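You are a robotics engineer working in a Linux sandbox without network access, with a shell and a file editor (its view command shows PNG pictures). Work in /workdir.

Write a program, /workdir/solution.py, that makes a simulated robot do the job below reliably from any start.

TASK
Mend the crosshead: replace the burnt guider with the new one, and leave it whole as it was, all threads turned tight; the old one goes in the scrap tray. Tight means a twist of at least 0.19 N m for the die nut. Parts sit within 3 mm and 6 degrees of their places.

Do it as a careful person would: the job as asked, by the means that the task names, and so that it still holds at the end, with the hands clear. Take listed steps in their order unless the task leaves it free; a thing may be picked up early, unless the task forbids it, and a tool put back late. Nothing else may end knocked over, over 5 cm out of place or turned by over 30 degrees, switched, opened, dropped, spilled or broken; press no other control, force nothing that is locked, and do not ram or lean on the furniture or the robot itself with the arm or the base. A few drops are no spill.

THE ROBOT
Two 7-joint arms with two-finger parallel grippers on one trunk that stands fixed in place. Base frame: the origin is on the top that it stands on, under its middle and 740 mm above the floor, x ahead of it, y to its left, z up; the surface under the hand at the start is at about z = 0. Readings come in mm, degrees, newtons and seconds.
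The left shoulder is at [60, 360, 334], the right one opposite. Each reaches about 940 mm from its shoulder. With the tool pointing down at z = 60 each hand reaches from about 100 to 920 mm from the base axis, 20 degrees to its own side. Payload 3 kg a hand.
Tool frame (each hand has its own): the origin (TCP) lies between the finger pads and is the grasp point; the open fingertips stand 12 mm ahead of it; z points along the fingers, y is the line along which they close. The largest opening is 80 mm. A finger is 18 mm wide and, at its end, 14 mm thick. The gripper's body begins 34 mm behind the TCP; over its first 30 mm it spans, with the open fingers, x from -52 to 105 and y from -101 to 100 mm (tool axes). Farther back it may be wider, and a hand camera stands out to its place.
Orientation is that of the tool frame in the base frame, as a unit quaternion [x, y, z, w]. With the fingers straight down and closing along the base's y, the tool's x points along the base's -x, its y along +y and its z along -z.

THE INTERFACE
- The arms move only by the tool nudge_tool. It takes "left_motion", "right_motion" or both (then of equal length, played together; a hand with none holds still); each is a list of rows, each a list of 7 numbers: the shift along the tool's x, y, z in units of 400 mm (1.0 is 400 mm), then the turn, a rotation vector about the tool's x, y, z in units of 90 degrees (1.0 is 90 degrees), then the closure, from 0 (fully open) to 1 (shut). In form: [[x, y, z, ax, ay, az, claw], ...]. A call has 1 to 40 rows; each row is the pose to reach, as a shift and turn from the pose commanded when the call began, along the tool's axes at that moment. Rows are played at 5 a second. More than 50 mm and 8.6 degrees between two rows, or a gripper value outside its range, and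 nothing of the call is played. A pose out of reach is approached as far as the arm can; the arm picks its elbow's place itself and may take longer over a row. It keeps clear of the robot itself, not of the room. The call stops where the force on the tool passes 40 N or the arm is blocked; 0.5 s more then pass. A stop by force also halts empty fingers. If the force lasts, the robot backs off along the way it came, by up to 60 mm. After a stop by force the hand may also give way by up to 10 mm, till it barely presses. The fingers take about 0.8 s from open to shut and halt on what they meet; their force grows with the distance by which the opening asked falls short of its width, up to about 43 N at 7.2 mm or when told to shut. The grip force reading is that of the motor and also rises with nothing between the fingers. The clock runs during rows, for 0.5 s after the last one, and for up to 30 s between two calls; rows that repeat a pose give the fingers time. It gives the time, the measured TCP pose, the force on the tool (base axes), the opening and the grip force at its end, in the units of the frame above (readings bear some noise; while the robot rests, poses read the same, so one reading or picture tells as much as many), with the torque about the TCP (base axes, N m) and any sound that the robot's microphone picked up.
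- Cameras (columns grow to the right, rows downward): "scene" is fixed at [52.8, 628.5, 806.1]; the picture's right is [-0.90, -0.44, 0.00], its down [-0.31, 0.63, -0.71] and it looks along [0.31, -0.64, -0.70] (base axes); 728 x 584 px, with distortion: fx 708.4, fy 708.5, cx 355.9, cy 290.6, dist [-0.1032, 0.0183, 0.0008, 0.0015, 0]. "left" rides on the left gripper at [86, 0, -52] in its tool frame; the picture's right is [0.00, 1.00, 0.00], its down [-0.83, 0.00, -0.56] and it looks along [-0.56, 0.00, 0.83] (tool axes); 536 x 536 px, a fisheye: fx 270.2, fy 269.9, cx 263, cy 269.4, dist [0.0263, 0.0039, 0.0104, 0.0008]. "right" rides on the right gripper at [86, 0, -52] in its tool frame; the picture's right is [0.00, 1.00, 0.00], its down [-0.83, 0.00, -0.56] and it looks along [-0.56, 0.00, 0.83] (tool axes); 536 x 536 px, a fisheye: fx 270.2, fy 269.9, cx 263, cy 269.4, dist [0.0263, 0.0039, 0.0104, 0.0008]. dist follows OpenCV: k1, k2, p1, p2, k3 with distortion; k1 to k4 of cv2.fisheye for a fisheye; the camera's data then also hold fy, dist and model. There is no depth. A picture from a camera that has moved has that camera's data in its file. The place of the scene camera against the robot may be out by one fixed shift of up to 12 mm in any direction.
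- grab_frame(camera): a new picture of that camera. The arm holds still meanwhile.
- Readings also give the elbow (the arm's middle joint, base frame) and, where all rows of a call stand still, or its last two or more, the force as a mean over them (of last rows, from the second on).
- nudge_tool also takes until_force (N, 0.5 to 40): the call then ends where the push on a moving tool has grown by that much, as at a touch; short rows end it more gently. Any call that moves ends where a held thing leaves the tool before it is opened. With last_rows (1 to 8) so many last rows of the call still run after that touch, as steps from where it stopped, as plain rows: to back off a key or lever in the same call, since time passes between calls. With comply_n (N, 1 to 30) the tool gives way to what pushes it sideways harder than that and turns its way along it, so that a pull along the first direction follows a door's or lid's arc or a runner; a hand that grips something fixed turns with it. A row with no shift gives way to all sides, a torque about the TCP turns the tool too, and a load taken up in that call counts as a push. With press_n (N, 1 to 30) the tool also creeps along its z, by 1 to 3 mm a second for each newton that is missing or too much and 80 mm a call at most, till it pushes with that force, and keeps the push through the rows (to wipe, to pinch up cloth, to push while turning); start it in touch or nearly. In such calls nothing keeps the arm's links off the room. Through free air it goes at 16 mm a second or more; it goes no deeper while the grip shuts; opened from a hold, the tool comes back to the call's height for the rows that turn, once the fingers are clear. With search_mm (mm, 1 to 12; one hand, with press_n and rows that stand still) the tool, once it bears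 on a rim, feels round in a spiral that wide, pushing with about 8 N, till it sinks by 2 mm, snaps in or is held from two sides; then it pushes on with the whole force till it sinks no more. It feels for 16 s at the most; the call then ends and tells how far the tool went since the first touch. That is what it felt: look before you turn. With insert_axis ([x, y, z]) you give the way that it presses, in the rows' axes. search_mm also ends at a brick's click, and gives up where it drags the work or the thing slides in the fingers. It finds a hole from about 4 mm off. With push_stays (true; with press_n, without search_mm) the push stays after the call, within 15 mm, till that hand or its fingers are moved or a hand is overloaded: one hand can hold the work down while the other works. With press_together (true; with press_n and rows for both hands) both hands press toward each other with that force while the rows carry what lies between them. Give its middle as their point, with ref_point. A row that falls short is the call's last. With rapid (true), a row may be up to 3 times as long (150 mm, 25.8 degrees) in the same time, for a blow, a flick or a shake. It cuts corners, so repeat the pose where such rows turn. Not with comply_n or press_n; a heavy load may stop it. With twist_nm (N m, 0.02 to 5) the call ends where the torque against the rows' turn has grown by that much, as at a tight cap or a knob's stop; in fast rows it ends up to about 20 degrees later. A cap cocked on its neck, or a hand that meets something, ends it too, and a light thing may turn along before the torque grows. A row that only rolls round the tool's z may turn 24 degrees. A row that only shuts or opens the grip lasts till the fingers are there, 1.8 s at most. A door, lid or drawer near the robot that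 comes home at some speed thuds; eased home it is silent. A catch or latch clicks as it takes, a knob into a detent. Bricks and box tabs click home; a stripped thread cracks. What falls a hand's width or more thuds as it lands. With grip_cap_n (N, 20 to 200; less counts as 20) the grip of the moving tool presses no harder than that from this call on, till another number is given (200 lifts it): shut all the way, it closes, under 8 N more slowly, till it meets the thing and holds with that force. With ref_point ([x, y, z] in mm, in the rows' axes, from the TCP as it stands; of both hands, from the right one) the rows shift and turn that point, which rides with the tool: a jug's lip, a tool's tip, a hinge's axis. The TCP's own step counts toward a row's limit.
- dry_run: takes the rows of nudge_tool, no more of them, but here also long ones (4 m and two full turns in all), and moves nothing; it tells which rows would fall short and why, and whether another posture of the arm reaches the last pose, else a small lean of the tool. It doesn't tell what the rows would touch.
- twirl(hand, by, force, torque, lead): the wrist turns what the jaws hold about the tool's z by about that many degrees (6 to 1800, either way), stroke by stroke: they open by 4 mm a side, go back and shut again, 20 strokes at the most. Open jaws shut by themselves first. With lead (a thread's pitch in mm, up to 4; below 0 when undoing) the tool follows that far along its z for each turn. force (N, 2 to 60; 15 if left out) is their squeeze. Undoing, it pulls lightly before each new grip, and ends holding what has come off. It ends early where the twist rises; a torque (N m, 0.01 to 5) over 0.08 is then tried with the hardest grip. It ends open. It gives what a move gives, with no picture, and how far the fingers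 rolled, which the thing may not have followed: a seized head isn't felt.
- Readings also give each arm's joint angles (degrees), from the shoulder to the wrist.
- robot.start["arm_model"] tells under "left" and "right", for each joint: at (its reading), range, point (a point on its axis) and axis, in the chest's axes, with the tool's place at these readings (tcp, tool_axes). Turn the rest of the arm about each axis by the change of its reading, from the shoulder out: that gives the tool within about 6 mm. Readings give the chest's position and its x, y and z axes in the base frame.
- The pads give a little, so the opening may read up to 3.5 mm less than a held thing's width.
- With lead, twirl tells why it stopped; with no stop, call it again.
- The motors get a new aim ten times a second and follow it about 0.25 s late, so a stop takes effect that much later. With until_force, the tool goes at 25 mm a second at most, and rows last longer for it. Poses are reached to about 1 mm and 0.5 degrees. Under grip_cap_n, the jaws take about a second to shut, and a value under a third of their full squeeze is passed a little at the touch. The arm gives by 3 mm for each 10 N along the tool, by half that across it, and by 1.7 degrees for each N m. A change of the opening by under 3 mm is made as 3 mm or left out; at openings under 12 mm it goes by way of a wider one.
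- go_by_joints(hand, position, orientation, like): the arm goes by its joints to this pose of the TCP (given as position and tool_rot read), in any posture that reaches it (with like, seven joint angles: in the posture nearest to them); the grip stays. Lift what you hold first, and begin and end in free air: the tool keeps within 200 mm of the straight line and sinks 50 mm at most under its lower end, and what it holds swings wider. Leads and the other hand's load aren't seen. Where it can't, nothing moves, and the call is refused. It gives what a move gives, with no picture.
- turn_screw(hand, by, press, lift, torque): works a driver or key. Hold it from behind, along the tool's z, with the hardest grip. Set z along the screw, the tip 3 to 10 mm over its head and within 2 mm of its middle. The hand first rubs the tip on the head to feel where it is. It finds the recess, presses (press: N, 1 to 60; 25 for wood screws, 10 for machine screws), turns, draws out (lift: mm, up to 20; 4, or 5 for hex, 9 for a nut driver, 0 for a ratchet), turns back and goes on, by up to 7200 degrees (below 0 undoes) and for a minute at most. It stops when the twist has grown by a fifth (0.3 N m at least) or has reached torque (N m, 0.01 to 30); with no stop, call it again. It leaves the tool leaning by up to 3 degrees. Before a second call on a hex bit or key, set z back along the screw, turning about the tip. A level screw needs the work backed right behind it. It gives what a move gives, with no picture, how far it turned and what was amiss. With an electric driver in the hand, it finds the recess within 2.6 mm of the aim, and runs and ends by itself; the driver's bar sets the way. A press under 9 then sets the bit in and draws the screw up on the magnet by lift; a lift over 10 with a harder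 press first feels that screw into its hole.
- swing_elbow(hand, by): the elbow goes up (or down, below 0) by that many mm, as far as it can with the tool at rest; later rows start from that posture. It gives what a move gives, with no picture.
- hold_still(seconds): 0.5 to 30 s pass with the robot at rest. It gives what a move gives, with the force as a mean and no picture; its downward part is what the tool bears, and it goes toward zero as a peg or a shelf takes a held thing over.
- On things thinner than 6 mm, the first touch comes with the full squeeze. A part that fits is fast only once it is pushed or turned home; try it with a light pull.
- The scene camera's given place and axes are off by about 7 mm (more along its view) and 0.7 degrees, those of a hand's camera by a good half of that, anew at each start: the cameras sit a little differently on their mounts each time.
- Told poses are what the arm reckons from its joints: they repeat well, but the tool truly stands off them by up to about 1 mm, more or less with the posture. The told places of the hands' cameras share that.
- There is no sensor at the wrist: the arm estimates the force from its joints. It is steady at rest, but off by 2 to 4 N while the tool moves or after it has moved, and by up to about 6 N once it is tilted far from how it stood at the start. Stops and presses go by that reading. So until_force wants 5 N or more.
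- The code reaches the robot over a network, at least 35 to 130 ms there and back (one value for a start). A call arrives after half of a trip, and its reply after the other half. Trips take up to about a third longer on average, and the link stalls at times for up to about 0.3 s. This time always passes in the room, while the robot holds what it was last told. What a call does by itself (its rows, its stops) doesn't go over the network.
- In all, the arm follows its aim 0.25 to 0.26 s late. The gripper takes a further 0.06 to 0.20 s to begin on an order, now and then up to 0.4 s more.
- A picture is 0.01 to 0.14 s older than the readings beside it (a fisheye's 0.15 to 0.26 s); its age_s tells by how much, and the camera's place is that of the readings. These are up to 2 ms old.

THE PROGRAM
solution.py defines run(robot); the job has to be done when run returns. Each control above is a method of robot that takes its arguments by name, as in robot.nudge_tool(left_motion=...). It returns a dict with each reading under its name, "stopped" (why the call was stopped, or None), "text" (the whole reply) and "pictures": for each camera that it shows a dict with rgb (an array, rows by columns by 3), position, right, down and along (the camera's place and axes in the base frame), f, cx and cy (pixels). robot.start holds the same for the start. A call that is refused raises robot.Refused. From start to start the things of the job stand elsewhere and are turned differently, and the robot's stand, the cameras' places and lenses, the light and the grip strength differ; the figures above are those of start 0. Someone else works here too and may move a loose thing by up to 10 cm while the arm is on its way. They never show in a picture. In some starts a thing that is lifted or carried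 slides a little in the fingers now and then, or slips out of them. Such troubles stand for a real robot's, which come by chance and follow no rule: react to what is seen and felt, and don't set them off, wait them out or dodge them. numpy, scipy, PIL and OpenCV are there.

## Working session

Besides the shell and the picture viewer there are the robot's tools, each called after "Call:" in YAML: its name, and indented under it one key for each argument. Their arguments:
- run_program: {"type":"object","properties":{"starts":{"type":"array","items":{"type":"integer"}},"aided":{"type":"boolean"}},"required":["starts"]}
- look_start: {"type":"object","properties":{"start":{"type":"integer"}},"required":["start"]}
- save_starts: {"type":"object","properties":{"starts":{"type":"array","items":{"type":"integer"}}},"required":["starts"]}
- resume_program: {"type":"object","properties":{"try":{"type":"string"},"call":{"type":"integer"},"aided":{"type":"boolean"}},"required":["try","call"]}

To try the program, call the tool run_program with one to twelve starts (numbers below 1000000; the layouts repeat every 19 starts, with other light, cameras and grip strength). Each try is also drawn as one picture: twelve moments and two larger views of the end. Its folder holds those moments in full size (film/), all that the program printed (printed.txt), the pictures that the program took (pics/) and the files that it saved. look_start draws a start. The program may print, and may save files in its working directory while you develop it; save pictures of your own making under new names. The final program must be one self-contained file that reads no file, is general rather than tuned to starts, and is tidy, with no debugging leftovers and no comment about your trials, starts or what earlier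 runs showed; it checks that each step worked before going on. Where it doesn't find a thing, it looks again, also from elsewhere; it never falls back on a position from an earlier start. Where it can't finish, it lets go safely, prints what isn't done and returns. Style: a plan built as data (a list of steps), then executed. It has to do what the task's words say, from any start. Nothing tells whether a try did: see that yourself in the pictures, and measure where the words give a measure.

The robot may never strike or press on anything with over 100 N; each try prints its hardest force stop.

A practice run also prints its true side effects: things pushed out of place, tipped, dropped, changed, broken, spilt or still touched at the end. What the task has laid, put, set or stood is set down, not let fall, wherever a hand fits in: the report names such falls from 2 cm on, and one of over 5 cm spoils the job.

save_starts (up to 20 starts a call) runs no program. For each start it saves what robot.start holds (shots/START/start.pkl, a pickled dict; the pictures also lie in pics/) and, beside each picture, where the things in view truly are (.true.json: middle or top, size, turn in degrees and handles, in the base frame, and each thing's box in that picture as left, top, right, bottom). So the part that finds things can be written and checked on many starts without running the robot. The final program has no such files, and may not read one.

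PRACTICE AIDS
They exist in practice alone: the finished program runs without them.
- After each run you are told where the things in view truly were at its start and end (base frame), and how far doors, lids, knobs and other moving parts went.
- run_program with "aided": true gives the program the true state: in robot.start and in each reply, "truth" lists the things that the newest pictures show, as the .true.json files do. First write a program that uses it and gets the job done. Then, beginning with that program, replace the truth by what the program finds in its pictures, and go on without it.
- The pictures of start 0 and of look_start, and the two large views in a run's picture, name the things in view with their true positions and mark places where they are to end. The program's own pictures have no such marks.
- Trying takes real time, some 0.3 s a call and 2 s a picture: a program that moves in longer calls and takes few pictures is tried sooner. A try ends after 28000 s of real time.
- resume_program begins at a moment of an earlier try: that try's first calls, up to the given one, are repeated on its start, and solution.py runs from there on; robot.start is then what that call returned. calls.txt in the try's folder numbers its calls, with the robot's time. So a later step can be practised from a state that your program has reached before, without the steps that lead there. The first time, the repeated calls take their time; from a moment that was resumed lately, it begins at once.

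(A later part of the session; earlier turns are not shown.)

Call:
run_program:
  starts: [784,785,786,787,788,789,790,791,792,793,794,795]
  aided: true

```text
start 784: the program ran to its end; ended at 123 s after 59 calls; force stops 0; side effects: none; picture: runs/055_start784/film.png
truly, at the start (base frame, mm): new guider middle [301.0, 36.0, 25.0], turned -127.0 degrees; crosshead die middle [305.0, 150.0, 130.0], turned -90.0 degrees; pressure ring middle [305.0, 150.0, 139.0], turned -90.0 degrees; die nut middle [305.0, 150.0, 115.0], turned -90.0 degrees; scrap top [364.0, -88.0, 4.0], turned -112.0 degrees; leaflet middle [509.0, 241.0, 133.0], turned -81.0 degrees; scrap tray middle [364.0, -88.0, 18.0], turned -112.0 degrees
truly, at the end (base frame, mm): new guider middle [301.0, 36.0, 25.0], turned -127.0 degrees; crosshead die middle [305.0, 150.0, 130.0], turned -90.0 degrees; pressure ring middle [305.0, 150.0, 139.0], turned -90.0 degrees; die nut middle [305.0, 150.0, 123.0], turned 11.0 degrees; scrap top [364.0, -88.0, 4.0], turned -112.0 degrees; leaflet middle [509.0, 241.0, 133.0], turned -81.0 degrees; scrap tray middle [364.0, -88.0, 18.0], turned -112.0 degrees
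CRASH NameError("name 'PROUD' is not defined") [('g', 1748), ('height_on_head', 1265)]
cpu 21 calls 59 pics 7

start 785: the program ran to its end; ended at 141 s after 61 calls; force stops 0; side effects: none; picture: runs/055_start785/film.png
truly, at the start (base frame, mm): new guider middle [270.0, -140.0, 25.0], turned 21.0 degrees; crosshead die middle [255.0, 100.0, 130.0], turned -90.0 degrees; pressure ring middle [255.0, 100.0, 139.0], turned -90.0 degrees; die nut middle [255.0, 100.0, 115.0], turned -90.0 degrees; scrap top [358.0, -43.0, 4.0], turned -158.0 degrees; leaflet middle [591.0, 107.0, 133.0], turned -87.0 degrees
truly, at the end (base frame, mm): new guider middle [270.0, -140.0, 25.0], turned 21.0 degrees; die carrier middle [255.0, 100.0, 103.0], turned -90.0 degrees; crosshead die middle [255.0, 100.0, 130.0], turned -90.0 degrees; pressure ring middle [255.0, 100.0, 139.0], turned -90.0 degrees; die nut middle [401.0, 184.0, 36.0], turned -121.0 degrees; scrap top [358.0, -43.0, 4.0], turned -158.0 degrees; scrap tray middle [358.0, -43.0, 18.0], turned -158.0 degrees; leaflet middle [591.0, 107.0, 133.0], turned -87.0 degrees
CRASH NameError("name 'PROUD' is not defined") [('g', 1748), ('height_on_head', 1265)]
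cpu 33 calls 61 pics 8

start 786: the program ran to its end; ended at 161 s after 74 calls; force stops 0; side effects: none; picture: runs/055_start786/film.png
truly, at the start (base frame, mm): new guider middle [193.0, 61.0, 25.0], turned 117.0 degrees; crosshead die middle [205.0, 150.0, 130.0], turned -90.0 degrees; pressure ring middle [205.0, 150.0, 139.0], turned -90.0 degrees; die nut middle [205.0, 150.0, 115.0], turned -90.0 degrees; scrap top [300.0, -116.0, 4.0], turned -59.0 degrees; leaflet middle [416.0, 261.0, 133.0], turned -73.0 degrees; scrap tray middle [300.0, -116.0, 18.0], turned -59.0 degrees
truly, at the end (base frame, mm): new guider middle [193.0, 61.0, 25.0], turned 117.0 degrees; die carrier middle [205.0, 150.0, 103.0], turned -90.0 degrees; crosshead die middle [205.0, 150.0, 130.0], turned -90.0 degrees; pressure ring middle [205.0, 150.0, 139.0], turned -90.0 degrees; die nut middle [380.0, -10.0, 36.0], turned -92.0 degrees; scrap top [300.0, -116.0, 4.0], turned -59.0 degrees; leaflet middle [416.0, 261.0, 133.0], turned -73.0 degrees; scrap tray middle [300.0, -116.0, 18.0], turned -59.0 degrees
CRASH NameError("name 'PROUD' is not defined") [('g', 1748), ('height_on_head', 1265)]
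cpu 39 calls 74 pics 11

start 787: the program ran to its end; ended at 126 s after 56 calls; force stops 0; side effects: none; picture: runs/055_start787/film.png
truly, at the start (base frame, mm): new guider middle [358.0, -66.0, 25.0], turned -134.0 degrees; crosshead die middle [305.0, 50.0, 130.0], turned -90.0 degrees; pressure ring middle [305.0, 50.0, 139.0], turned -90.0 degrees; die nut middle [305.0, 50.0, 115.0], turned -90.0 degrees; scrap top [349.0, -205.0, 4.0], turned -89.0 degrees; leaflet middle [620.0, 38.0, 133.0], turned -78.0 degrees
truly, at the end (base frame, mm): new guider middle [358.0, -66.0, 25.0], turned -134.0 degrees; crosshead die middle [305.0, 50.0, 130.0], turned -90.0 degrees; pressure ring middle [305.0, 50.0, 139.0], turned -90.0 degrees; die nut middle [305.0, 50.0, 123.0], turned 13.0 degrees; scrap top [349.0, -205.0, 4.0], turned -89.0 degrees; leaflet middle [620.0, 38.0, 133.0], turned -78.0 degrees; scrap tray middle [349.0, -205.0, 18.0], turned -89.0 degrees
CRASH NameError("name 'PROUD' is not defined") [('g', 1748), ('height_on_head', 1265)]
cpu 20 calls 56 pics 7

start 788: the program ran to its end; ended at 169 s after 72 calls; force stops 0; side effects: none; picture: runs/055_start788/film.png
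truly, at the start (base frame, mm): new guider middle [343.0, 72.0, 25.0], turned -161.0 degrees; crosshead die middle [255.0, 200.0, 130.0], turned -90.0 degrees; pressure ring middle [255.0, 200.0, 139.0], turned -90.0 degrees; die nut middle [255.0, 200.0, 115.0], turned -90.0 degrees; scrap top [89.0, 122.0, 4.0], turned 12.0 degrees; leaflet middle [545.0, 186.0, 133.0], turned -107.0 degrees
truly, at the end (base frame, mm): new guider middle [343.0, 72.0, 25.0], turned -161.0 degrees; die carrier middle [255.0, 200.0, 103.0], turned -90.0 degrees; crosshead die middle [255.0, 200.0, 130.0], turned -90.0 degrees; pressure ring middle [255.0, 200.0, 139.0], turned -90.0 degrees; die nut middle [312.0, -77.0, 36.0], turned -128.0 degrees; scrap top [89.0, 122.0, 4.0], turned 12.0 degrees; scrap tray middle [89.0, 122.0, 18.0], turned 12.0 degrees; leaflet middle [545.0, 186.0, 133.0], turned -107.0 degrees
CRASH NameError("name 'PROUD' is not defined") [('g', 1748), ('height_on_head', 1265)]
cpu 53 calls 72 pics 11

start 789: the program ran to its end; ended at 179 s after 74 calls; force stops 0; side effects: none; picture: runs/055_start789/film.png
truly, at the start (base frame, mm): new guider middle [454.0, 121.0, 25.0], turned 0.0 degrees; crosshead die middle [305.0, 150.0, 130.0], turned -90.0 degrees; pressure ring middle [305.0, 150.0, 139.0], turned -90.0 degrees; die nut middle [305.0, 150.0, 115.0], turned -90.0 degrees; scrap top [415.0, -111.0, 4.0], turned 102.0 degrees; leaflet middle [626.0, 34.0, 133.0], turned -95.0 degrees
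truly, at the end (base frame, mm): new guider middle [454.0, 121.0, 25.0], turned 0.0 degrees; die carrier middle [305.0, 150.0, 103.0], turned -90.0 degrees; crosshead die middle [305.0, 150.0, 130.0], turned -90.0 degrees; pressure ring middle [305.0, 150.0, 139.0], turned -90.0 degrees; die nut middle [170.0, 6.0, 26.0], turned -170.0 degrees; scrap top [415.0, -111.0, 4.0], turned 102.0 degrees; scrap tray middle [415.0, -111.0, 18.0], turned 102.0 degrees; leaflet middle [626.0, 34.0, 133.0], turned -95.0 degrees
CRASH NameError("name 'PROUD' is not defined") [('g', 1748), ('height_on_head', 1265)]
cpu 51 calls 74 pics 11

start 790: the program ran to its end; ended at 125 s after 56 calls; force stops 0; side effects: none; picture: runs/055_start790/film.png
truly, at the start (base frame, mm): new guider middle [359.0, -11.0, 9.0], turned 1.0 degrees; crosshead die middle [305.0, 100.0, 130.0], turned -90.0 degrees; pressure ring middle [305.0, 100.0, 139.0], turned -90.0 degrees; die nut middle [305.0, 100.0, 115.0], turned -90.0 degrees; scrap top [172.0, -68.0, 4.0], turned -85.0 degrees; leaflet middle [629.0, 16.0, 133.0], turned -93.0 degrees
truly, at the end (base frame, mm): new guider middle [359.0, -11.0, 9.0], turned 1.0 degrees; crosshead die middle [305.0, 100.0, 130.0], turned -90.0 degrees; pressure ring middle [305.0, 100.0, 139.0], turned -90.0 degrees; die nut middle [305.0, 100.0, 123.0], turned 14.0 degrees; scrap top [172.0, -68.0, 4.0], turned -85.0 degrees; scrap tray middle [172.0, -68.0, 18.0], turned -85.0 degrees; leaflet middle [629.0, 16.0, 133.0], turned -93.0 degrees
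CRASH NameError("name 'PROUD' is not defined") [('g', 1748), ('height_on_head', 1265)]
cpu 21 calls 56 pics 7

start 791: the program ran to its end; ended at 137 s after 61 calls; force stops 0; side effects: none; picture: runs/055_start791/film.png
truly, at the start (base frame, mm): new guider middle [186.0, 153.0, 25.0], turned 48.0 degrees; crosshead die middle [255.0, 200.0, 130.0], turned -90.0 degrees; pressure ring middle [255.0, 200.0, 139.0], turned -90.0 degrees; die nut middle [255.0, 200.0, 115.0], turned -90.0 degrees; scrap top [330.0, -11.0, 4.0], turned -66.0 degrees; leaflet middle [579.0, 154.0, 133.0], turned -100.0 degrees; scrap tray middle [330.0, -11.0, 18.0], turned -66.0 degrees
truly, at the end (base frame, mm): new guider middle [186.0, 153.0, 25.0], turned 48.0 degrees; die carrier middle [255.0, 200.0, 103.0], turned -90.0 degrees; crosshead die middle [255.0, 200.0, 130.0], turned -90.0 degrees; pressure ring middle [255.0, 200.0, 139.0], turned -90.0 degrees; die nut middle [414.0, 215.0, 36.0], turned -62.0 degrees; scrap top [330.0, -11.0, 4.0], turned -66.0 degrees; scrap tray middle [330.0, -11.0, 18.0], turned -66.0 degrees; leaflet middle [579.0, 154.0, 133.0], turned -100.0 degrees
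CRASH NameError("name 'PROUD' is not defined") [('g', 1748), ('height_on_head', 1265)]
cpu 33 calls 61 pics 8

start 792: the program ran to its end; ended at 141 s after 61 calls; force stops 0; side effects: none; picture: runs/055_start792/film.png
truly, at the start (base frame, mm): new guider middle [151.0, -37.0, 25.0], turned 126.0 degrees; crosshead die middle [255.0, 50.0, 130.0], turned -90.0 degrees; pressure ring middle [255.0, 50.0, 139.0], turned -90.0 degrees; die nut middle [255.0, 50.0, 115.0], turned -90.0 degrees; scrap top [321.0, -98.0, 4.0], turned -173.0 degrees; leaflet middle [579.0, 65.0, 133.0], turned -94.0 degrees
truly, at the end (base frame, mm): new guider middle [151.0, -37.0, 25.0], turned 126.0 degrees; die carrier middle [255.0, 50.0, 103.0], turned -90.0 degrees; crosshead die middle [255.0, 50.0, 130.0], turned -90.0 degrees; pressure ring middle [255.0, 50.0, 139.0], turned -90.0 degrees; die nut middle [386.0, 169.0, 36.0], turned -102.0 degrees; scrap top [321.0, -98.0, 4.0], turned -173.0 degrees; scrap tray middle [321.0, -98.0, 18.0], turned -173.0 degrees; leaflet middle [579.0, 65.0, 133.0], turned -94.0 degrees
CRASH NameError("name 'PROUD' is not defined") [('g', 1748), ('height_on_head', 1265)]
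cpu 32 calls 61 pics 8

start 793: the program ran to its end; ended at 139 s after 59 calls; force stops 0; side effects: none; picture: runs/055_start793/film.png
truly, at the start (base frame, mm): new guider middle [427.0, 66.0, 25.0], turned -155.0 degrees; crosshead die middle [305.0, 150.0, 130.0], turned -90.0 degrees; pressure ring middle [305.0, 150.0, 139.0], turned -90.0 degrees; die nut middle [305.0, 150.0, 115.0], turned -90.0 degrees; scrap top [364.0, -118.0, 4.0], turned -60.0 degrees; leaflet middle [605.0, 119.0, 133.0], turned -82.0 degrees; scrap tray middle [364.0, -118.0, 18.0], turned -60.0 degrees
truly, at the end (base frame, mm): new guider middle [427.0, 66.0, 25.0], turned -155.0 degrees; crosshead die middle [305.0, 149.0, 135.0], turned -89.0 degrees; pressure ring middle [305.0, 148.0, 143.0], turned -90.0 degrees; die nut middle [305.0, 150.0, 123.0], turned 17.0 degrees; scrap top [364.0, -118.0, 4.0], turned -60.0 degrees; leaflet middle [605.0, 119.0, 133.0], turned -82.0 degrees; scrap tray middle [364.0, -118.0, 18.0], turned -60.0 degrees
CRASH NameError("name 'PROUD' is not defined") [('g', 1748), ('height_on_head', 1265)]
cpu 32 calls 59 pics 7

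start 794: the program ran to its end; ended at 183 s after 74 calls; force stops 0; side effects: none; picture: runs/055_start794/film.png
truly, at the start (base frame, mm): new guider middle [146.0, -116.0, 25.0], turned -142.0 degrees; crosshead die middle [255.0, 0.0, 130.0], turned -90.0 degrees; pressure ring middle [255.0, 0.0, 139.0], turned -90.0 degrees; die nut middle [255.0, 0.0, 115.0], turned -90.0 degrees; scrap top [322.0, -249.0, 4.0], turned -89.0 degrees; leaflet middle [560.0, -79.0, 133.0], turned -100.0 degrees; scrap tray middle [322.0, -249.0, 18.0], turned -89.0 degrees
truly, at the end (base frame, mm): new guider middle [146.0, -116.0, 25.0], turned -142.0 degrees; die carrier middle [255.0, 0.0, 103.0], turned -90.0 degrees; crosshead die middle [255.0, 0.0, 130.0], turned -90.0 degrees; pressure ring middle [255.0, 0.0, 139.0], turned -90.0 degrees; die nut middle [279.0, 154.0, 36.0], turned -76.0 degrees; scrap top [322.0, -249.0, 4.0], turned -89.0 degrees; scrap tray middle [322.0, -249.0, 18.0], turned -89.0 degrees; leaflet middle [560.0, -79.0, 133.0], turned -100.0 degrees
CRASH NameError("name 'PROUD' is not defined") [('g', 1748), ('height_on_head', 1265)]
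cpu 52 calls 74 pics 11

start 795: the program ran to its end; ended at 143 s after 61 calls; force stops 0; side effects: none; picture: runs/055_start795/film.png
truly, at the start (base frame, mm): new guider middle [99.0, -186.0, 25.0], turned 130.0 degrees; crosshead die middle [255.0, 50.0, 130.0], turned -90.0 degrees; pressure ring middle [255.0, 50.0, 139.0], turned -90.0 degrees; die nut middle [255.0, 50.0, 115.0], turned -90.0 degrees; scrap top [287.0, -119.0, 4.0], turned 108.0 degrees; leaflet middle [516.0, 142.0, 133.0], turned -98.0 degrees
truly, at the end (base frame, mm): new guider middle [99.0, -186.0, 25.0], turned 130.0 degrees; die carrier middle [255.0, 50.0, 103.0], turned -90.0 degrees; crosshead die middle [255.0, 50.0, 130.0], turned -90.0 degrees; pressure ring middle [255.0, 50.0, 139.0], turned -90.0 degrees; die nut middle [327.0, 214.0, 36.0], turned -89.0 degrees; scrap top [287.0, -119.0, 4.0], turned 108.0 degrees; scrap tray middle [287.0, -119.0, 18.0], turned 108.0 degrees; leaflet middle [516.0, 142.0, 133.0], turned -98.0 degrees
CRASH NameError("name 'PROUD' is not defined") [('g', 1748), ('height_on_head', 1265)]
cpu 33 calls 61 pics 8
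```

```bash
cd /workdir && grep -n "SURE\|PROUD" src/*.py && wc -l src/*.py
```

```text
src/e_job.py:10:SURE = 0.48             # the least score for a thing to count as found
src/e_job.py:212:        if score > SURE:
src/e_job.py:228:        if score > SURE + (-0.06 if in_place else 0.1):
src/e_job.py:277:            if score > SURE:
src/e_job.py:322:        return rise if rise > -4 and match > (0.55 if rise > PROUD else 0.45) else None
src/e_job.py:406:        shift = self.sight_head(view).at - bench.head.at + UP * (rise if rise > PROUD else 0)
src/e_job.py:617:        elif rise > PROUD:
  241 src/a_shapes.py
  192 src/b_vision.py
  304 src/c_bench.py
  206 src/d_hand.py
  747 src/e_job.py
 1690 total
```

```bash
cd /workdir && sed -n 1,380p src/e_job.py
```

```text
# ------------------------------------------------------------------------------------------------- job

PARKED = Pose(np.array([300.0, 560.0, 400.0]))
LOOKOUTS = [Pose(np.array([x, y, 330.0]), yaw, 15.0) for x, y, yaw in
            ((340, -120, 0), (340, 170, 0), (230, 60, 90), (300, 330, 30), (480, -200, 60), (330, -330, 0))]
HEADINGS = range(-120, 285, 15)
STEEPEST = 70           # the most that the hand leans
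SURE = 0.48             # the least score for a thing to count as found
STROKE, THREAD_PITCH, THREAD_TURNS = 220, 2.0, 4
ATTEMPTS = 24           # at one step of the plan
TIGHT = 0.35            # N m; well over the 0.19 asked for, as the reading is rough


@dataclass
class Grasp:
    """Where the hand goes for a part, how far it opens, and how it then holds the part."""
    hand: Pose
    opening: float
    held: Pose


def held_pose(hand, pose):
    """How a hand holds a part once it has closed on it: across the part's axis, or by its ends.

    The pitch of a part that is upside down counts as negative, as the hand can lean far only away from its camera.
    """
    at, (x, y, z) = hand.to_own(pose.at), pose.axis @ hand.axes
    if abs(y) > 0.75:
        return Pose(at, np.copysign(90, y), 90)
    return Pose(at * [1, 0, 1], 0, (np.degrees(np.arctan2(x, z)) + 235) % 360 - 235)


def working_grips(part, pose):
    """Poses of the hand that leave the part's foot free to be fitted, each with a toll."""
    if pose.lies:
        headings = pose.yaw % 180 + grid(range(-360, 361, 180), (0, -6, 6)).sum(1)
        attitudes = grid(headings, (25, 30, 35, 45, -25, -35, -45))
    else:
        attitudes = grid(HEADINGS, (0, 15, 25, 35, -15, -25))
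    for yaw, pitch in attitudes:
        hand = Pose(pose.at, yaw, pitch)
        tips = pose.to_own(hand.to_base(grid((-9, 9), [0], [-12])))[:, 2].min()
        if abs(held_pose(hand, pose).pitch) < STEEPEST:
            yield hand.shifted(pose.axis * (part.tips_at - tips)), 0


def makeshift_grips(part, pose):
    """Poses of the hand that will do to take the part to a better place or to tip it over, each with a toll."""
    middle = part.middle(pose) + UP * (0 if pose.lies else max(part.shape.height / 2 - 22, 0))
    for yaw, pitch in grid(pose.yaw % 15 + np.array(HEADINGS), (0, 15, 30, 45, -15, -25)):
        for aside, back in ((0, 0), (0, 7), (-5, 0), (5, 0), (-11, 0), (11, 0)):
            if abs(aside) < part.shape.height / 3:
                yield Pose(middle, yaw, pitch).moved(aside, 0, back), 5 * (abs(aside) + back)


def cheapest(rated):
    """Of pairs (cost, option), the options that are possible, in the order of their cost."""
    return [option for cost, option in sorted(rated, key=lambda entry: entry[0]) if cost < np.inf]


def above_floor(hand, floor):
    """The hand's pose, raised if the fingertips would touch the floor."""
    return hand.shifted(UP * max(0, floor + 1.5 - hand.to_base(fingers(0))[:, 2].min()))


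class Job:
    """The steps of the plan and what they share."""

    def __init__(self, robot):
        self.hand, self.other = Hand(robot, 'right'), Hand(robot, 'left')
        self.bench = Bench()
        self.overview, self.used_spots, self.failed_grips = [], [], []

    # ---- getting about

    def routes(self, goal):
        """Ways to a pose: up, across and down, turning on the way, before or after it, or going round by the hub."""
        start = self.hand.pose
        for level in range(95, 290, 10):
            up, down = (at_height(pose, max(pose.at[2], level)) for pose in (start, goal))
            hub = Pose(np.array([*HUB, max(up.at[2], down.at[2])]), (up.yaw + down.yaw) / 2)
            for toll, via in ((0, []), (60, [replace(down, at=up.at)]), (60, [replace(up, at=down.at)]), (120, [hub])):
                yield level + toll, [up, *via, down]

    def wrist_room(self, poses):
        """The wrist's room to spare at the leaflet, the one thing that is tall enough to be in its way."""
        return clearance(self.bench.upright(), np.vstack([self.hand.wrist(pose) for pose in poses])) - 10

    def leeway(self, route):
        """How much more room than it should have the hand has along a route; its load may sag."""
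        hand = self.hand
        poses = route[:1] + [pose for start, end in zip(route, route[1:]) for pose in between(start, end, 25, 15)]
        swept = np.vstack([hand.body(pose) for pose in poses])
        spare = swept[:, 2].min() - SAFE_LEVEL
        if hand.part:
            swept = np.vstack([swept, *(hand.cargo(pose) - UP * SAG for pose in poses)])
        return min(spare, clearance(self.bench.solids(), swept) - 10, self.wrist_room(poses))

    def travel(self, goal):
        """Go to a pose, passing over everything; where there is no roomy way, by the least tight one."""
        hand, tight, refusals = self.hand, [], 0
        step = 25 if hand.part else 40
        if hand.contorted and not hand.part:
            hand.unwind()
        for cost, route in sorted(self.routes(goal), key=lambda entry: entry[0]):
            leeway = self.leeway(route)
            if -9 < leeway < 0:
                tight.append((cost - 30 * leeway, route))
            elif leeway >= 0 and refusals < 24:
                if hand.can_reach(*route, goal):
                    return hand.move(*route, goal, step=step)
                refusals += 1
        for route in cheapest(tight)[:12]:
            if hand.can_reach(*route, goal):
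                return hand.move(*route, goal, step=step)
        raise Unreachable('the hand finds no way there')

    def hover(self, pose, level=SAFE_LEVEL + 1):
        """The pose raised till the hand and its load are all above the level."""
        return pose.shifted(UP * max(0, level - self.hand.body(pose)[:, 2].min()))

    def look_from(self, pose):
        self.travel(pose)
        return self.hand.look()

    def look_at_head(self, higher=0):
        head = self.bench.head
        easy = self.hand.easy_yaw(head.at)
        yaw = np.clip(self.hand.pose.yaw, easy - 120, easy + 120)
        return self.look_from(Pose(head.at + UP * (self.bench.stack_top() + 30 + higher), yaw))

    def effort(self, pose, opening, solids):
        """How awkward a pose of the hand is; infinite where there is no room for it."""
        strain = abs(pose.yaw - self.hand.easy_yaw(pose.at))
        if strain > 165 or abs(pose.pitch) > STEEPEST:
            return np.inf
        finger_room = clearance(solids, pose.to_base(fingers(opening))) - 0.5
        housing_room = clearance(solids, pose.to_base(HOUSING)) - 1.5
        if min(finger_room, housing_room, self.wrist_room([pose])) < 0:
            return np.inf
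        return (abs(pose.pitch) + 0.15 * strain + 8 * max(strain - 150, 0) + 0.05 * abs(pose.yaw - self.hand.pose.yaw)
                + 3 * max(15 - min(finger_room, housing_room), 0) + 1.5 * max(22 - housing_room, 0))

    def resting(self, place, pose):
        """How the held part comes to rest when the hand lets go of it at this place, in this pose."""
        part, load = self.hand.part, pose.carrying(self.hand.held)
        height, pitch = (part.shape.radius, 90) if place.lies else (part.shape.height / 2, abs(place.pitch))
        middle = np.append(part.middle(load)[:2], self.bench.ground(place.at) + height)
        return part.posed(middle, load.yaw + 180 * (place.pitch < 0), pitch)

    def placing(self, place, handy=False):
        """The easiest pose within reach that gives the held part this middle and this pitch, if there is one.

        If handy, the part has to come to rest so that it can be taken up again with a working grip.
        """
        hand = self.hand
        solids, floor = self.bench.solids(), self.bench.ground(place.at)
        poses = [above_floor(hand.holding(place, yaw), floor) for yaw in HEADINGS]
        rated = [(self.effort(pose, hand.gripped + 14, solids), pose) for pose in poses if not hand.cramped(pose)]
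        for pose in cheapest(rated):
            if not handy or self.choose_grasp(hand.part, self.resting(place, pose), [working_grips]):
                if hand.can_reach(pose.shifted(UP * 70), pose):
                    return pose
        return None

    # ---- finding things

    def survey(self):
        """Park the other arm and find the crosshead and the leaflet from above."""
        self.other.move(PARKED)
        self.overview = []
        for lookout in LOOKOUTS:
            self.hand.move(lookout)
            self.overview.append(self.hand.look())
            if len(self.overview) > 1:
                self.bench.head, score = find_patch(self.overview[-2:], 'blue', PLATE.top, 2 * PLATE.half, hole=48)
                if score > 0.35:
                    return self.find_leaflet()
        raise GiveUp('the crosshead is nowhere to be seen')

    def find_leaflet(self):
        edge, score = find_patch(self.overview, 'white', 0, (12, LEAFLET_WIDTH), edge_only=True)
        self.bench.leaflet = edge.moved(-6, 0) if score > 0.3 else None

    def calibrate(self):
        """Measure the crosshead and the camera's mount from three sides, then all that stands around."""
        hand, bench = self.hand, self.bench
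        views = [self.look_from(Pose(bench.head.at + UP * 205, hand.easy_yaw(bench.head.at) + STROKE / 2))]
        for _ in range(2):
            hand.roll(-STROKE / 2)
            hand.play([hand.row()])
            views.append(hand.look())
        views += self.overview
        fit, mount = fit_head(views, bench.head, hand.mount)
        bench.head = fit.pose
        if fit.match < 0.55:
            raise Trouble('the crosshead does not match its pictures')
        hand.mount = mount
        for view in views:
            view.remount(mount)

        def bare_beyond_plate(head):
            points = head.to_base(grid((68, 74, 80), (-8, 0, 8), [45]))
            return sum(view.read(view.colours['mat'] | view.colours['blue'], points).sum() for view in views)

        bench.head = min(bench.head, replace(bench.head, yaw=bench.head.yaw + 180), key=bare_beyond_plate)
        self.find_leaflet()
        self.find_containers(self.overview)
        pose, score = Finder(NEW, bench, views).anywhere()
        if score > SURE:
            bench.loose[NEW] = pose

    def find_containers(self, views):
        hidden = behind(self.bench.fixture() + self.bench.parts() + self.hand.load())
        for name, slab, colour in (('tray', TRAY, 'red'), ('holder', HOLDER, 'white')):
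            pose, score = find_slab(views, slab, colour, hidden, getattr(self.bench, name))
            if score > 0.55:
                setattr(self.bench, name, pose)

    def confirm(self, part, *views):
        """Whether the pictures show a loose part as it is entered; one that doesn't show counts as missing."""
        bench = self.bench
        expected = bench.loose.pop(part)
        pose, score = Finder(part, bench, views).near(expected)
        in_place = np.linalg.norm(pose.at - expected.at) < 8
        if score > SURE + (-0.06 if in_place else 0.1):
            bench.loose[part] = pose
        else:
            bench.missing[part] = expected.at
        return in_place and part in bench.loose

    def around(self, near, height):
        """Poses that show a point from four sides."""
        offset = near[:2] - self.hand.shoulder
        reach = np.linalg.norm(offset)
        over = np.array([*self.hand.shoulder + offset * np.clip(reach, 330, 700) / reach, height])
        return [Pose(over, self.hand.easy_yaw(over) + by) for by in (-130, -45, 45, 130)]

    def tour(self, poses):
        """Pictures from those of the poses that are within reach, each raised till the hand has room."""
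        for pose in poses:
            while self.leeway([pose]) < 0:
                pose = pose.shifted(UP * 15)
            try:
                yield self.look_from(pose)
            except Unreachable:
                continue

    def take_stock(self):
        """Check on the things near the hand, as one of them may have been moved into its way."""
        near = self.hand.pose.at
        views = list(self.tour(self.around(near, 220))) or [self.hand.look()]
        self.find_containers(views)
        for part, pose in list(self.bench.loose.items()):
            if np.linalg.norm((pose.at - near)[:2]) < 230 and not self.in_tray(part):
                self.confirm(part, *views)

    def sightings(self, part, near):
        """Where a part seems to be and how sure that is: seen about a point, all over the bench, and from close by."""
        views, finds = [], []
        for view in self.tour(self.around(near, 220) + LOOKOUTS):
            views.append(view)
            if len(views) % 2 == 0:
                self.find_containers(views[-4:])
            if len(views) > 3:
                finds.append(Finder(part, self.bench, views[-4:]).anywhere())
                yield finds[-1]
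        for pose, _ in best_first(finds)[:2]:
            if views := list(self.tour(self.around(pose.at, 110))):
                yield Finder(part, self.bench, views).anywhere()

    def search(self, part, near):
        """Look for a loose part till it is seen for sure."""
        for pose, score in self.sightings(part, near):
            if score > SURE:
                self.bench.loose[part] = pose
                return
        raise GiveUp(f'the {part.name} is nowhere to be seen')

    def retrieve(self, part):
        """Find a missing part, on its seat or loose."""
        bench = self.bench
        near = bench.missing[part]
        self.hand.opening = WIDE_OPEN
        at_head = np.linalg.norm((near - bench.head.at)[:2]) < 100
        if at_head and self.height_on_head(part, self.look_at_head(part.shape.height)) is not None:
            bench.fitted.append(part)
        else:
            self.search(part, near)
        del bench.missing[part]

    def sight_head(self, view):
        """Where this picture shows the crosshead; that takes out what the arm is off by in this posture."""
        bench, head = self.bench, self.bench.head
        hidden = behind(bench.fixture()[:2] + bench.parts() + self.hand.load())
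        fit = fit_shape([view], BARE_HEAD, lambda values: head.shifted([*values, 0]), (1, 1), hidden, (4, 3, 2, 1.5))
        return fit.pose if fit.match > 0.4 else head

    def sight_load(self, view):
        """Measure how the part sits in the fingers. If it seems to have slid, a look from higher up decides."""
        hand = self.hand
        fit, slid = (fit_load(view, hand.part, hand.held, firm) for firm in (True, False))
        if fit.match < 0.4 or (abs(slid.values[2]) > 3 and slid.match > fit.match + 0.08):
            hand.move(view.hand.shifted(UP * 50), step=25)
            second = fit_load(hand.look(), hand.part, hand.held, False)
            apart, fit = min(((np.linalg.norm(one.values[:3] - second.values[:3]), one) for one in (fit, slid)),
                             key=lambda entry: entry[0])
            if apart > 4 or max(fit.match, second.match) < 0.4:
                raise Dropped(f'the {hand.part.name} does not sit in the fingers as it should')
        hand.held = fit.pose

    def height_on_head(self, part, view):
        """How far above its place the picture shows a part on the crosshead; None if it isn't there."""
        bench = self.bench
        seat = at_height(self.sight_head(view), bench.seat(part).at[2])
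        hidden = behind(bench.fixture()[2:4] + bench.parts(without=[part]), -1)
        fits = [fit_shape([view], part.shape, seat.shifted, (0.5, 0.5, 8), hidden, (4, 3, 2, 1.5), start=UP * rise)
                for rise in (0, 4, 8)]
        match, rise = max((fit.match, fit.values[2]) for fit in fits)
        return rise if rise > -4 and match > (0.55 if rise > PROUD else 0.45) else None

    # ---- picking up

    def grasps(self, part, pose, grips):
        """The grips that leave room for the hand, each with its cost. A part that is askew turns as they close."""
        middle, hull = part.middle(pose), pose.to_base(part.shape.hull)
        solids = [solid for solid in self.bench.solids(without=[part]) if solid.distance(middle) < 350]
        for hand, toll in grips(part, pose):
            hand = above_floor(hand, self.bench.ground(middle))
            own, held = hand.to_own(hull), held_pose(hand, pose)
            span = 2 * abs(own[:, 1]).max()
            if span > WIDE_OPEN - 6 or own[:, 2].max() > 33:
                continue
            x, y, z = pose.axis @ hand.axes
            skew = np.degrees(np.arcsin(min(abs(y), np.hypot(x, z))))
            toll += 4 * skew + 1.6 * abs(held.pitch) + abs(held.yaw)
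            for spare, cost in ((7, 40), (14, 15), (28, 0)):
                opening = min(span + spare, WIDE_OPEN)
                effort = self.effort(hand, opening, solids)
                if effort == np.inf:
                    break
                yield cost + toll + effort, Grasp(hand, opening, held)

    def choose_grasp(self, part, pose, kinds=(working_grips, makeshift_grips)):
        """The easiest grasp within reach, if there is one, but none like those that have just failed."""
        poses, shunned = part.both_ways(pose) if part.reversible else [pose], list(self.failed_grips)
        for grips in kinds:
            for grasp in cheapest(entry for one in poses for entry in self.grasps(part, one, grips)):
                if not any(len(between(grasp.hand, other, 12, 9)) == 1 for other in shunned):
                    if self.hand.can_reach(grasp.hand.shifted(UP * 70), grasp.hand):
                        return grasp
                    shunned.append(grasp.hand)
        return None

    def make_room(self, part):
        """Move another loose part if that lets the hand get at this one; gives the grasp."""
        bench = self.bench
        for other in [other for other in bench.loose if other is not part]:
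            pose = bench.loose.pop(other)
            helps = self.choose_grasp(part, bench.loose[part])
            bench.loose[other] = pose
            if helps and not self.in_tray(other) and self.choose_grasp(other, pose):
                self.take(other)
                self.park()
                return self.choose_grasp(part, bench.loose[part])
        return None

    def edge_in(self, part):
        """The grasp for a loose part, with as wide a berth to the leaflet as it allows."""
        bench = self.bench
        for berth in BERTHS:
            bench.berth = berth
            if grasp := self.choose_grasp(part, bench.loose[part]) or self.make_room(part):
                return grasp
        bench.berth, bench.missing[part] = BERTHS[0], bench.loose.pop(part).at
        raise Trouble(f'the {part.name} cannot be gripped where it seems to be')

    def come_over_loose(self, part):
```

```bash
cd /workdir && sed -n 380,750p src/e_job.py
```

```text
    def come_over_loose(self, part):
        """Hover over a loose part and confirm its place from there; gives the grasp."""
        bench = self.bench
        if part not in bench.loose:
            self.search(part, bench.head.at)
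        expected, grasp = bench.loose[part], self.edge_in(part)
        self.failed_grips.append(grasp.hand)
        self.hand.opening = grasp.opening
        steep, over = (self.hover(replace(grasp.hand, pitch=pitch), bench.clear_level(expected.at))
                       for pitch in (max(grasp.hand.pitch, -15), grasp.hand.pitch))
        if not self.confirm(part, self.look_from(steep if self.leeway([steep]) > -9 else over)):
            raise Trouble(f'the {part.name} is not where it was')
        seen = bench.loose[part]
        return replace(grasp, hand=Pose(seen.to_base(expected.to_own(grasp.hand.at)),
                                        grasp.hand.yaw + seen.yaw - expected.yaw, grasp.hand.pitch))

    def come_over_fitted(self, part):
        """Hover over a part on the crosshead and measure its place from there; gives the grasp."""
        bench = self.bench
        grasp = self.choose_grasp(part, bench.seat(part))
        if not grasp:
            raise GiveUp(f'there is no room to grip the {part.name}')
        self.failed_grips.append(grasp.hand)
        self.hand.opening = grasp.opening
        view = self.look_from(self.hover(grasp.hand, bench.stack_top() + 20))
        rise = self.height_on_head(part, view) or 0
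        shift = self.sight_head(view).at - bench.head.at + UP * (rise if rise > PROUD else 0)
        return replace(grasp, hand=grasp.hand.shifted(shift))

    def lower_onto(self, part, pose):
        """Go straight down to a pose with the fingers open round a part."""
        self.hand.align(at_height(pose, max(self.hand.pose.at[2], self.hover(pose).at[2])))
        if self.hand.move(pose, until_force=8):
            raise Blocked(f'the hand met something on its way down to the {part.name}')

    def grip_nut(self, yaw, **options):
        """Take hold of the nut on the crosshead from straight above."""
        pose = Pose(self.bench.seat(NUT).to_base(UP * (NUT.tips_at + 12)), yaw)
        self.hand.opening = NUT.width + 20
        view = self.look_from(pose.shifted(UP * 60))
        self.lower_onto(NUT, pose.shifted(self.sight_head(view).at - self.bench.head.at))
        self.hand.shut_on(NUT.width, **options)

    def regrip_nut(self, by):
        self.hand.open_to(NUT.width + 10)
        self.hand.roll(by)
        self.hand.shut_on(NUT.width)

    def unscrew(self):
        """Turn the nut back till a light pull lifts it; gives how it is then held."""
        hand, bench = self.hand, self.bench
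        self.grip_nut(hand.easy_yaw(bench.head.at) - STROKE / 2, grip_cap_n=200)
        start, turned = hand.pose.yaw, 0
        for stroke in range(16):
            rest = hand.pose
            if not bench.nut_tight or turned > 360 * THREAD_TURNS:
                if not hand.move(rest.shifted(UP * 9), until_force=12):
                    bench.nut_tight = False
                    return Pose(UP * (NUT.seat - rest.at[2]))
                hand.move(rest)
            if stroke:
                self.regrip_nut(start - rest.yaw)
            hand.roll(STROKE, THREAD_PITCH * STROKE / 360, turn_step=15)
            turned += hand.pose.yaw - start
        raise GiveUp('the die nut does not come off its thread')

    def take(self, part):
        """Grip a part, on the crosshead or loose, and lift it clear."""
        hand, bench = self.hand, self.bench
        if hand.part is part:
            return
        if hand.part:
            self.park()
        fitted = part in bench.fitted
        if fitted and part is NUT:
            held = self.unscrew()
        else:
            grasp = self.come_over_fitted(part) if fitted else self.come_over_loose(part)
            self.lower_onto(part, grasp.hand)
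            hand.shut_on(part.shape.height if grasp.held.yaw else part.width, grip_cap_n=200)
            held = grasp.held
        hand.part, hand.held, self.failed_grips = part, held, []
        if fitted:
            bench.fitted.remove(part)
            hand.move(self.hover(hand.pose, bench.stack_top() + 10), step=15)
        else:
            hand.move(self.hover(hand.pose, bench.clear_level(bench.loose.pop(part).at)), step=25)

    # ---- putting down

    def let_go(self, level):
        """Open the fingers and rise till they are above the level."""
        self.hand.open_to(self.hand.sensed('grip_width') + 14)
        self.hand.move(self.hover(self.hand.pose, level), step=25)

    def landings(self, spots, leans=(), handy=False):
        """Ways to put the held part on one of the spots, as its place and the hand's pose.

        It is stood upright if that can be done, else with one of the leans, else laid on its side, or leant so far
        that it comes to lie, or at the worst stood upside down.
        """
        shape, held = self.hand.part.shape, self.hand.held
        for pitch in [held.pitch] if held.yaw else np.copysign((0, *leans, 90, 105, 120, 180), held.pitch):
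            height = shape.height / 2 * abs(np.cos(np.radians(pitch))) + shape.radius * abs(np.sin(np.radians(pitch)))
            for spot in spots:
                place = Pose(spot + UP * height, 0, pitch)
                if pose := self.placing(place, handy and pitch):
                    yield place, pose

    def put_down(self, place, yaw):
        """Lower the held part from above a place till it rests there, and let go of it."""
        hand = self.hand
        pose = above_floor(hand.holding(place, yaw), self.bench.ground(place.at))
        hand.move(at_height(pose, hand.pose.at[2]), step=25)
        if hand.feel_down(pose) > 10:
            raise Trouble(f'the {hand.part.name} met something on its way down')
        self.bench.loose[hand.part] = self.resting(place, hand.pose)
        self.let_go(SAFE_LEVEL + 1)

    def free_spots(self):
        """Places on the bare mat where the held part is in nobody's way, the handiest first."""
        bench, radius = self.bench, self.hand.part.shape.radius
        spots = grid(np.arange(130, 600, 15), np.arange(-400, 380, 15), [0])

        def distance(at):
            return np.linalg.norm(spots[:, :2] - at[:2], axis=1)

        room = np.min([solid.distance(spots + UP * 3) for solid in bench.solids()], axis=0) - radius
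        reach = distance(self.hand.shoulder)
        busy = [pose.to_base(UP * along) for pose in (bench.head, bench.tray, bench.loose.get(NEW)) if pose
                for along in (0, 110)]
        shortfalls = [*(140 - distance(at) for at in busy), *(90 - distance(at) for at in self.used_spots),
                      2 * (55 - room), abs(reach - 510) - 170, 300 - distance(self.other.shoulder), -320 - spots[:, 1]]
        cost = distance(bench.head.at) + 4 * np.maximum(shortfalls, 0).sum(0)
        cost[(room < 15) | (abs(reach - 560) > 265)] = np.inf
        chosen = []
        while cost.min() < np.inf and len(chosen) < 15:
            chosen.append(spots[cost.argmin()])
            cost[distance(chosen[-1]) < 45] = np.inf
        return chosen

    def is_bare(self, view, at):
        """Whether the picture shows nothing but mat around this point."""
        points = np.vstack([circle(radius, 0, radius, at)[0] for radius in (10, 20, 30, 40)])
        points = points[~view.blind(points) & ~behind(self.bench.solids() + self.hand.load(), 5)(view, points)]
        return len(points) < 10 or view.read(view.colours['mat'], points).mean() > 0.9

    def park(self):
        """Put the held part on a free place of the bench."""
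        spots = self.free_spots()
        for place, pose in chain(self.landings(spots, handy=True), self.landings(spots)):
            view = self.look_from(self.hover(pose))
            if not place.pitch:
                self.sight_load(view)
            if self.is_bare(view, place.at):
                self.used_spots.append(place.at)
                return self.put_down(place, pose.yaw)
            self.find_containers([view])
        raise GiveUp(f'there is no place for the {self.hand.part.name}')

    # ---- steps

    def set_aside(self, part):
        """Take a part off the crosshead and stand it on the bench."""
        bench = self.bench
        if part not in bench.loose or self.in_tray(part) or bench.over_head(bench.loose[part].at):
            self.take(part)
            self.park()

    def sight_tray(self, view):
        """Whether the picture shows the tray about where it is entered."""
        bench, expected = self.bench, self.bench.tray
        hidden = behind(self.hand.load())
        tray, score = find_slab([view], TRAY, 'red', hidden, expected, around=expected.at, extent=(200, 200))
        bench.tray = tray if score > 0.5 else None
        return score > 0.5 and np.linalg.norm(tray.at - expected.at) < 12

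    def in_tray(self, part):
        bench = self.bench
        return part in bench.loose and bench.ground(part.middle(bench.loose[part])) == TRAY_FLOOR

    def scrap(self, part):
        """Put a part in the scrap tray."""
        hand, bench = self.hand, self.bench
        if self.in_tray(part):
            return
        if not bench.tray:
            self.find_containers([self.look_from(lookout) for lookout in LOOKOUTS[:4]])
        if not bench.tray:
            raise Trouble('the scrap tray is nowhere to be seen')
        self.take(part)
        expected = bench.tray
        spots = expected.to_base(grid((0, -20, 20), (0, -15, 15), [TRAY_FLOOR]))
        place, pose = next(self.landings(spots, leans=(20, 35)), (None, None))
        if not place:
            self.park()
            raise Trouble(f'the {part.name} cannot be brought into the scrap tray as it is held')
        view = self.look_from(self.hover(pose, SAFE_LEVEL + 30))
        if not place.pitch:
            self.sight_load(view)
        if not self.sight_tray(view):
            raise Trouble('the scrap tray is not where it was')
        self.put_down(place.shifted(bench.tray.at - expected.at), pose.yaw)
        view = hand.look()
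        self.find_containers([view])
        if not (self.confirm(part, view) and self.in_tray(part)):
            raise Trouble(f'the {part.name} is not seen in the scrap tray')

    def insert(self, part):
        """Lower the held part onto its seat, feeling for the way in if it meets a rim, and let go of it."""
        hand, bench = self.hand, self.bench
        place = Pose(part.middle(bench.seat(part)))
        pose = None if hand.held.yaw else self.placing(place)
        if not pose:
            self.park()
            raise Trouble(f'the {part.name} cannot be brought to its seat as it is held')
        above = bench.stack_top() + SAG - part.seat
        view = self.look_from(pose.shifted(UP * above))
        self.sight_load(view)
        pose = hand.holding(place.shifted(self.sight_head(view).at - bench.head.at), pose.yaw)
        hand.align(pose.shifted(UP * (above - SAG + 8)))
        if hand.feel_down(pose) > 2:
            hand.play([hand.row()] * 2, press_n=10, search_mm=3, insert_axis=list(-UP @ hand.tool_axes))
        if hand.pose.at[2] > pose.at[2] + 6:
            hand.move(at_height(hand.pose, pose.at[2] + above), step=15)
            self.park()
            raise Trouble(f'the {part.name} does not go down on its seat')
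        bench.fitted.append(part)
        self.let_go(bench.stack_top() + 15)

    def check_seat(self, part):
        """Make sure that a part sits in its place; one that stands proud is taken up again."""
        bench = self.bench
        rise = self.height_on_head(part, self.look_at_head())
        if rise is None:
            bench.fitted.remove(part)
            bench.missing[part] = bench.head.at
        elif rise > PROUD:
            bench.nut_tight = False
            self.take(part)
        else:
            return
        raise Trouble(f'the {part.name} does not sit in its place')

    def fit(self, part):
        """Put a part in its place on the crosshead."""
        if part not in self.bench.fitted:
            self.take(part)
            self.insert(part)
        self.check_seat(part)

    def twist_home(self, idle):
        """Turn the nut on in small steps, and tell whether it has borne a firm twist beyond the idle reading.

        The grip is light enough to slip once the nut is home, which spares the thread.
        """
        twists = []
        for _ in range(15):
            self.hand.roll(-2, turn_step=1)
            twists.append(self.hand.sensed('moment')[2] - idle)
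        return np.mean(sorted(twists)[-4:]) > TIGHT

    def tighten(self):
        """Run the nut down its thread and turn it tight."""
        hand, bench = self.hand, self.bench
        if NUT not in bench.fitted:
            self.fit(NUT)
        start, idle = hand.easy_yaw(bench.head.at) + STROKE / 2, []
        self.grip_nut(start, grip_cap_n=28)
        for stroke in range(1, 14):
            near_end = stroke * STROKE > 360 * THREAD_TURNS - 60
            idle.append(hand.sensed('moment')[2])
            if not hand.roll(-STROKE, -THREAD_PITCH * STROKE / 360, 8 if near_end else 15, twist_nm=0.33):
                idle.append(hand.sensed('moment')[2])
            elif self.twist_home(np.median(idle)):
                bench.nut_tight = True
                self.let_go(bench.stack_top() + 15)
                if hand.cracked:
                    raise GiveUp('the thread of the die nut has cracked')
                return self.check_seat(NUT)
            self.regrip_nut(start - hand.pose.yaw)
        raise GiveUp('the die nut does not get tight')

    def withdraw(self):
        """Lift the hand well clear."""
        if not self.hand.part:
            self.let_go(SAFE_LEVEL + 1)
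        self.hand.move(at_height(self.hand.pose, 330))

    # ---- mishaps

    def unload(self):
        """After a slip the part counts as missing; whatever the fingers still hold of it is set down by feel."""
        hand, bench = self.hand, self.bench
        bench.missing[hand.part], hand.gripped = hand.pose.at, 0
        hand.play([hand.row()] * 4)
        for spot in self.free_spots()[:1] if hand.sensed('grip_width') > 8 else ():
            bench.missing[hand.part] = spot
            pose = Pose(spot + UP * 14, hand.easy_yaw(spot))
            self.travel(pose.shifted(UP * 130))
            hand.move(pose, step=4, until_force=6)
        self.let_go(SAFE_LEVEL + 1)

    def recover(self, trouble):
        """Get clear after a mishap, and find whatever is missing."""
        hand, bench = self.hand, self.bench
        if isinstance(trouble, Dropped):
            self.unload()
        elif not hand.part:
            self.let_go(SAFE_LEVEL + 1)
        if isinstance(trouble, Unreachable):
            hand.unwind()
        if isinstance(trouble, Blocked):
            self.take_stock()
        while bench.missing:
            self.retrieve(next(iter(bench.missing)))

    def abandon(self):
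        """Put down what the hand holds, by feel if there is no better way, and get clear."""
        for step in (self.park, self.unload, self.withdraw):
            try:
                if self.hand.part or step == self.withdraw:
                    step()
            except (Trouble, GiveUp) as reason:
                print(f'While stopping: {reason}.')


PLAN = [
    ('find the crosshead', Job.survey),
    ('measure the crosshead', Job.calibrate),
    ('unscrew the die nut and set it aside', Job.set_aside, NUT),
    ('take off the pressure ring', Job.set_aside, RING),
    ('take off the die', Job.set_aside, DIE),
    ('take off the die carrier', Job.set_aside, CARRIER),
    ('put the burnt guider in the scrap tray', Job.scrap, BURNT),
    ('fit the new guider', Job.fit, NEW),
    ('fit the die carrier', Job.fit, CARRIER),
    ('fit the die', Job.fit, DIE),
    ('fit the pressure ring', Job.fit, RING),
    ('put on the die nut', Job.fit, NUT),
    ('tighten the die nut', Job.tighten),
    ('withdraw', Job.withdraw),
]


def carry_out(job, step, arguments):
    trouble = None
    for _ in range(ATTEMPTS):
        try:
            if trouble:
                job.recover(trouble)
            return step(job, *arguments)
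        except Trouble as caught:
            print(f'Trying again: {caught}.')
            trouble = caught
    raise GiveUp(str(trouble))


def run(robot):
    job = Job(robot)
    for number, (_, step, *arguments) in enumerate(PLAN):
        try:
            carry_out(job, step, arguments)
        except GiveUp as reason:
            job.abandon()
            print(f'Stopped: {reason}. Not done: {"; ".join(entry[0] for entry in PLAN[number:])}.')
            return
    print('The crosshead is mended.')
```

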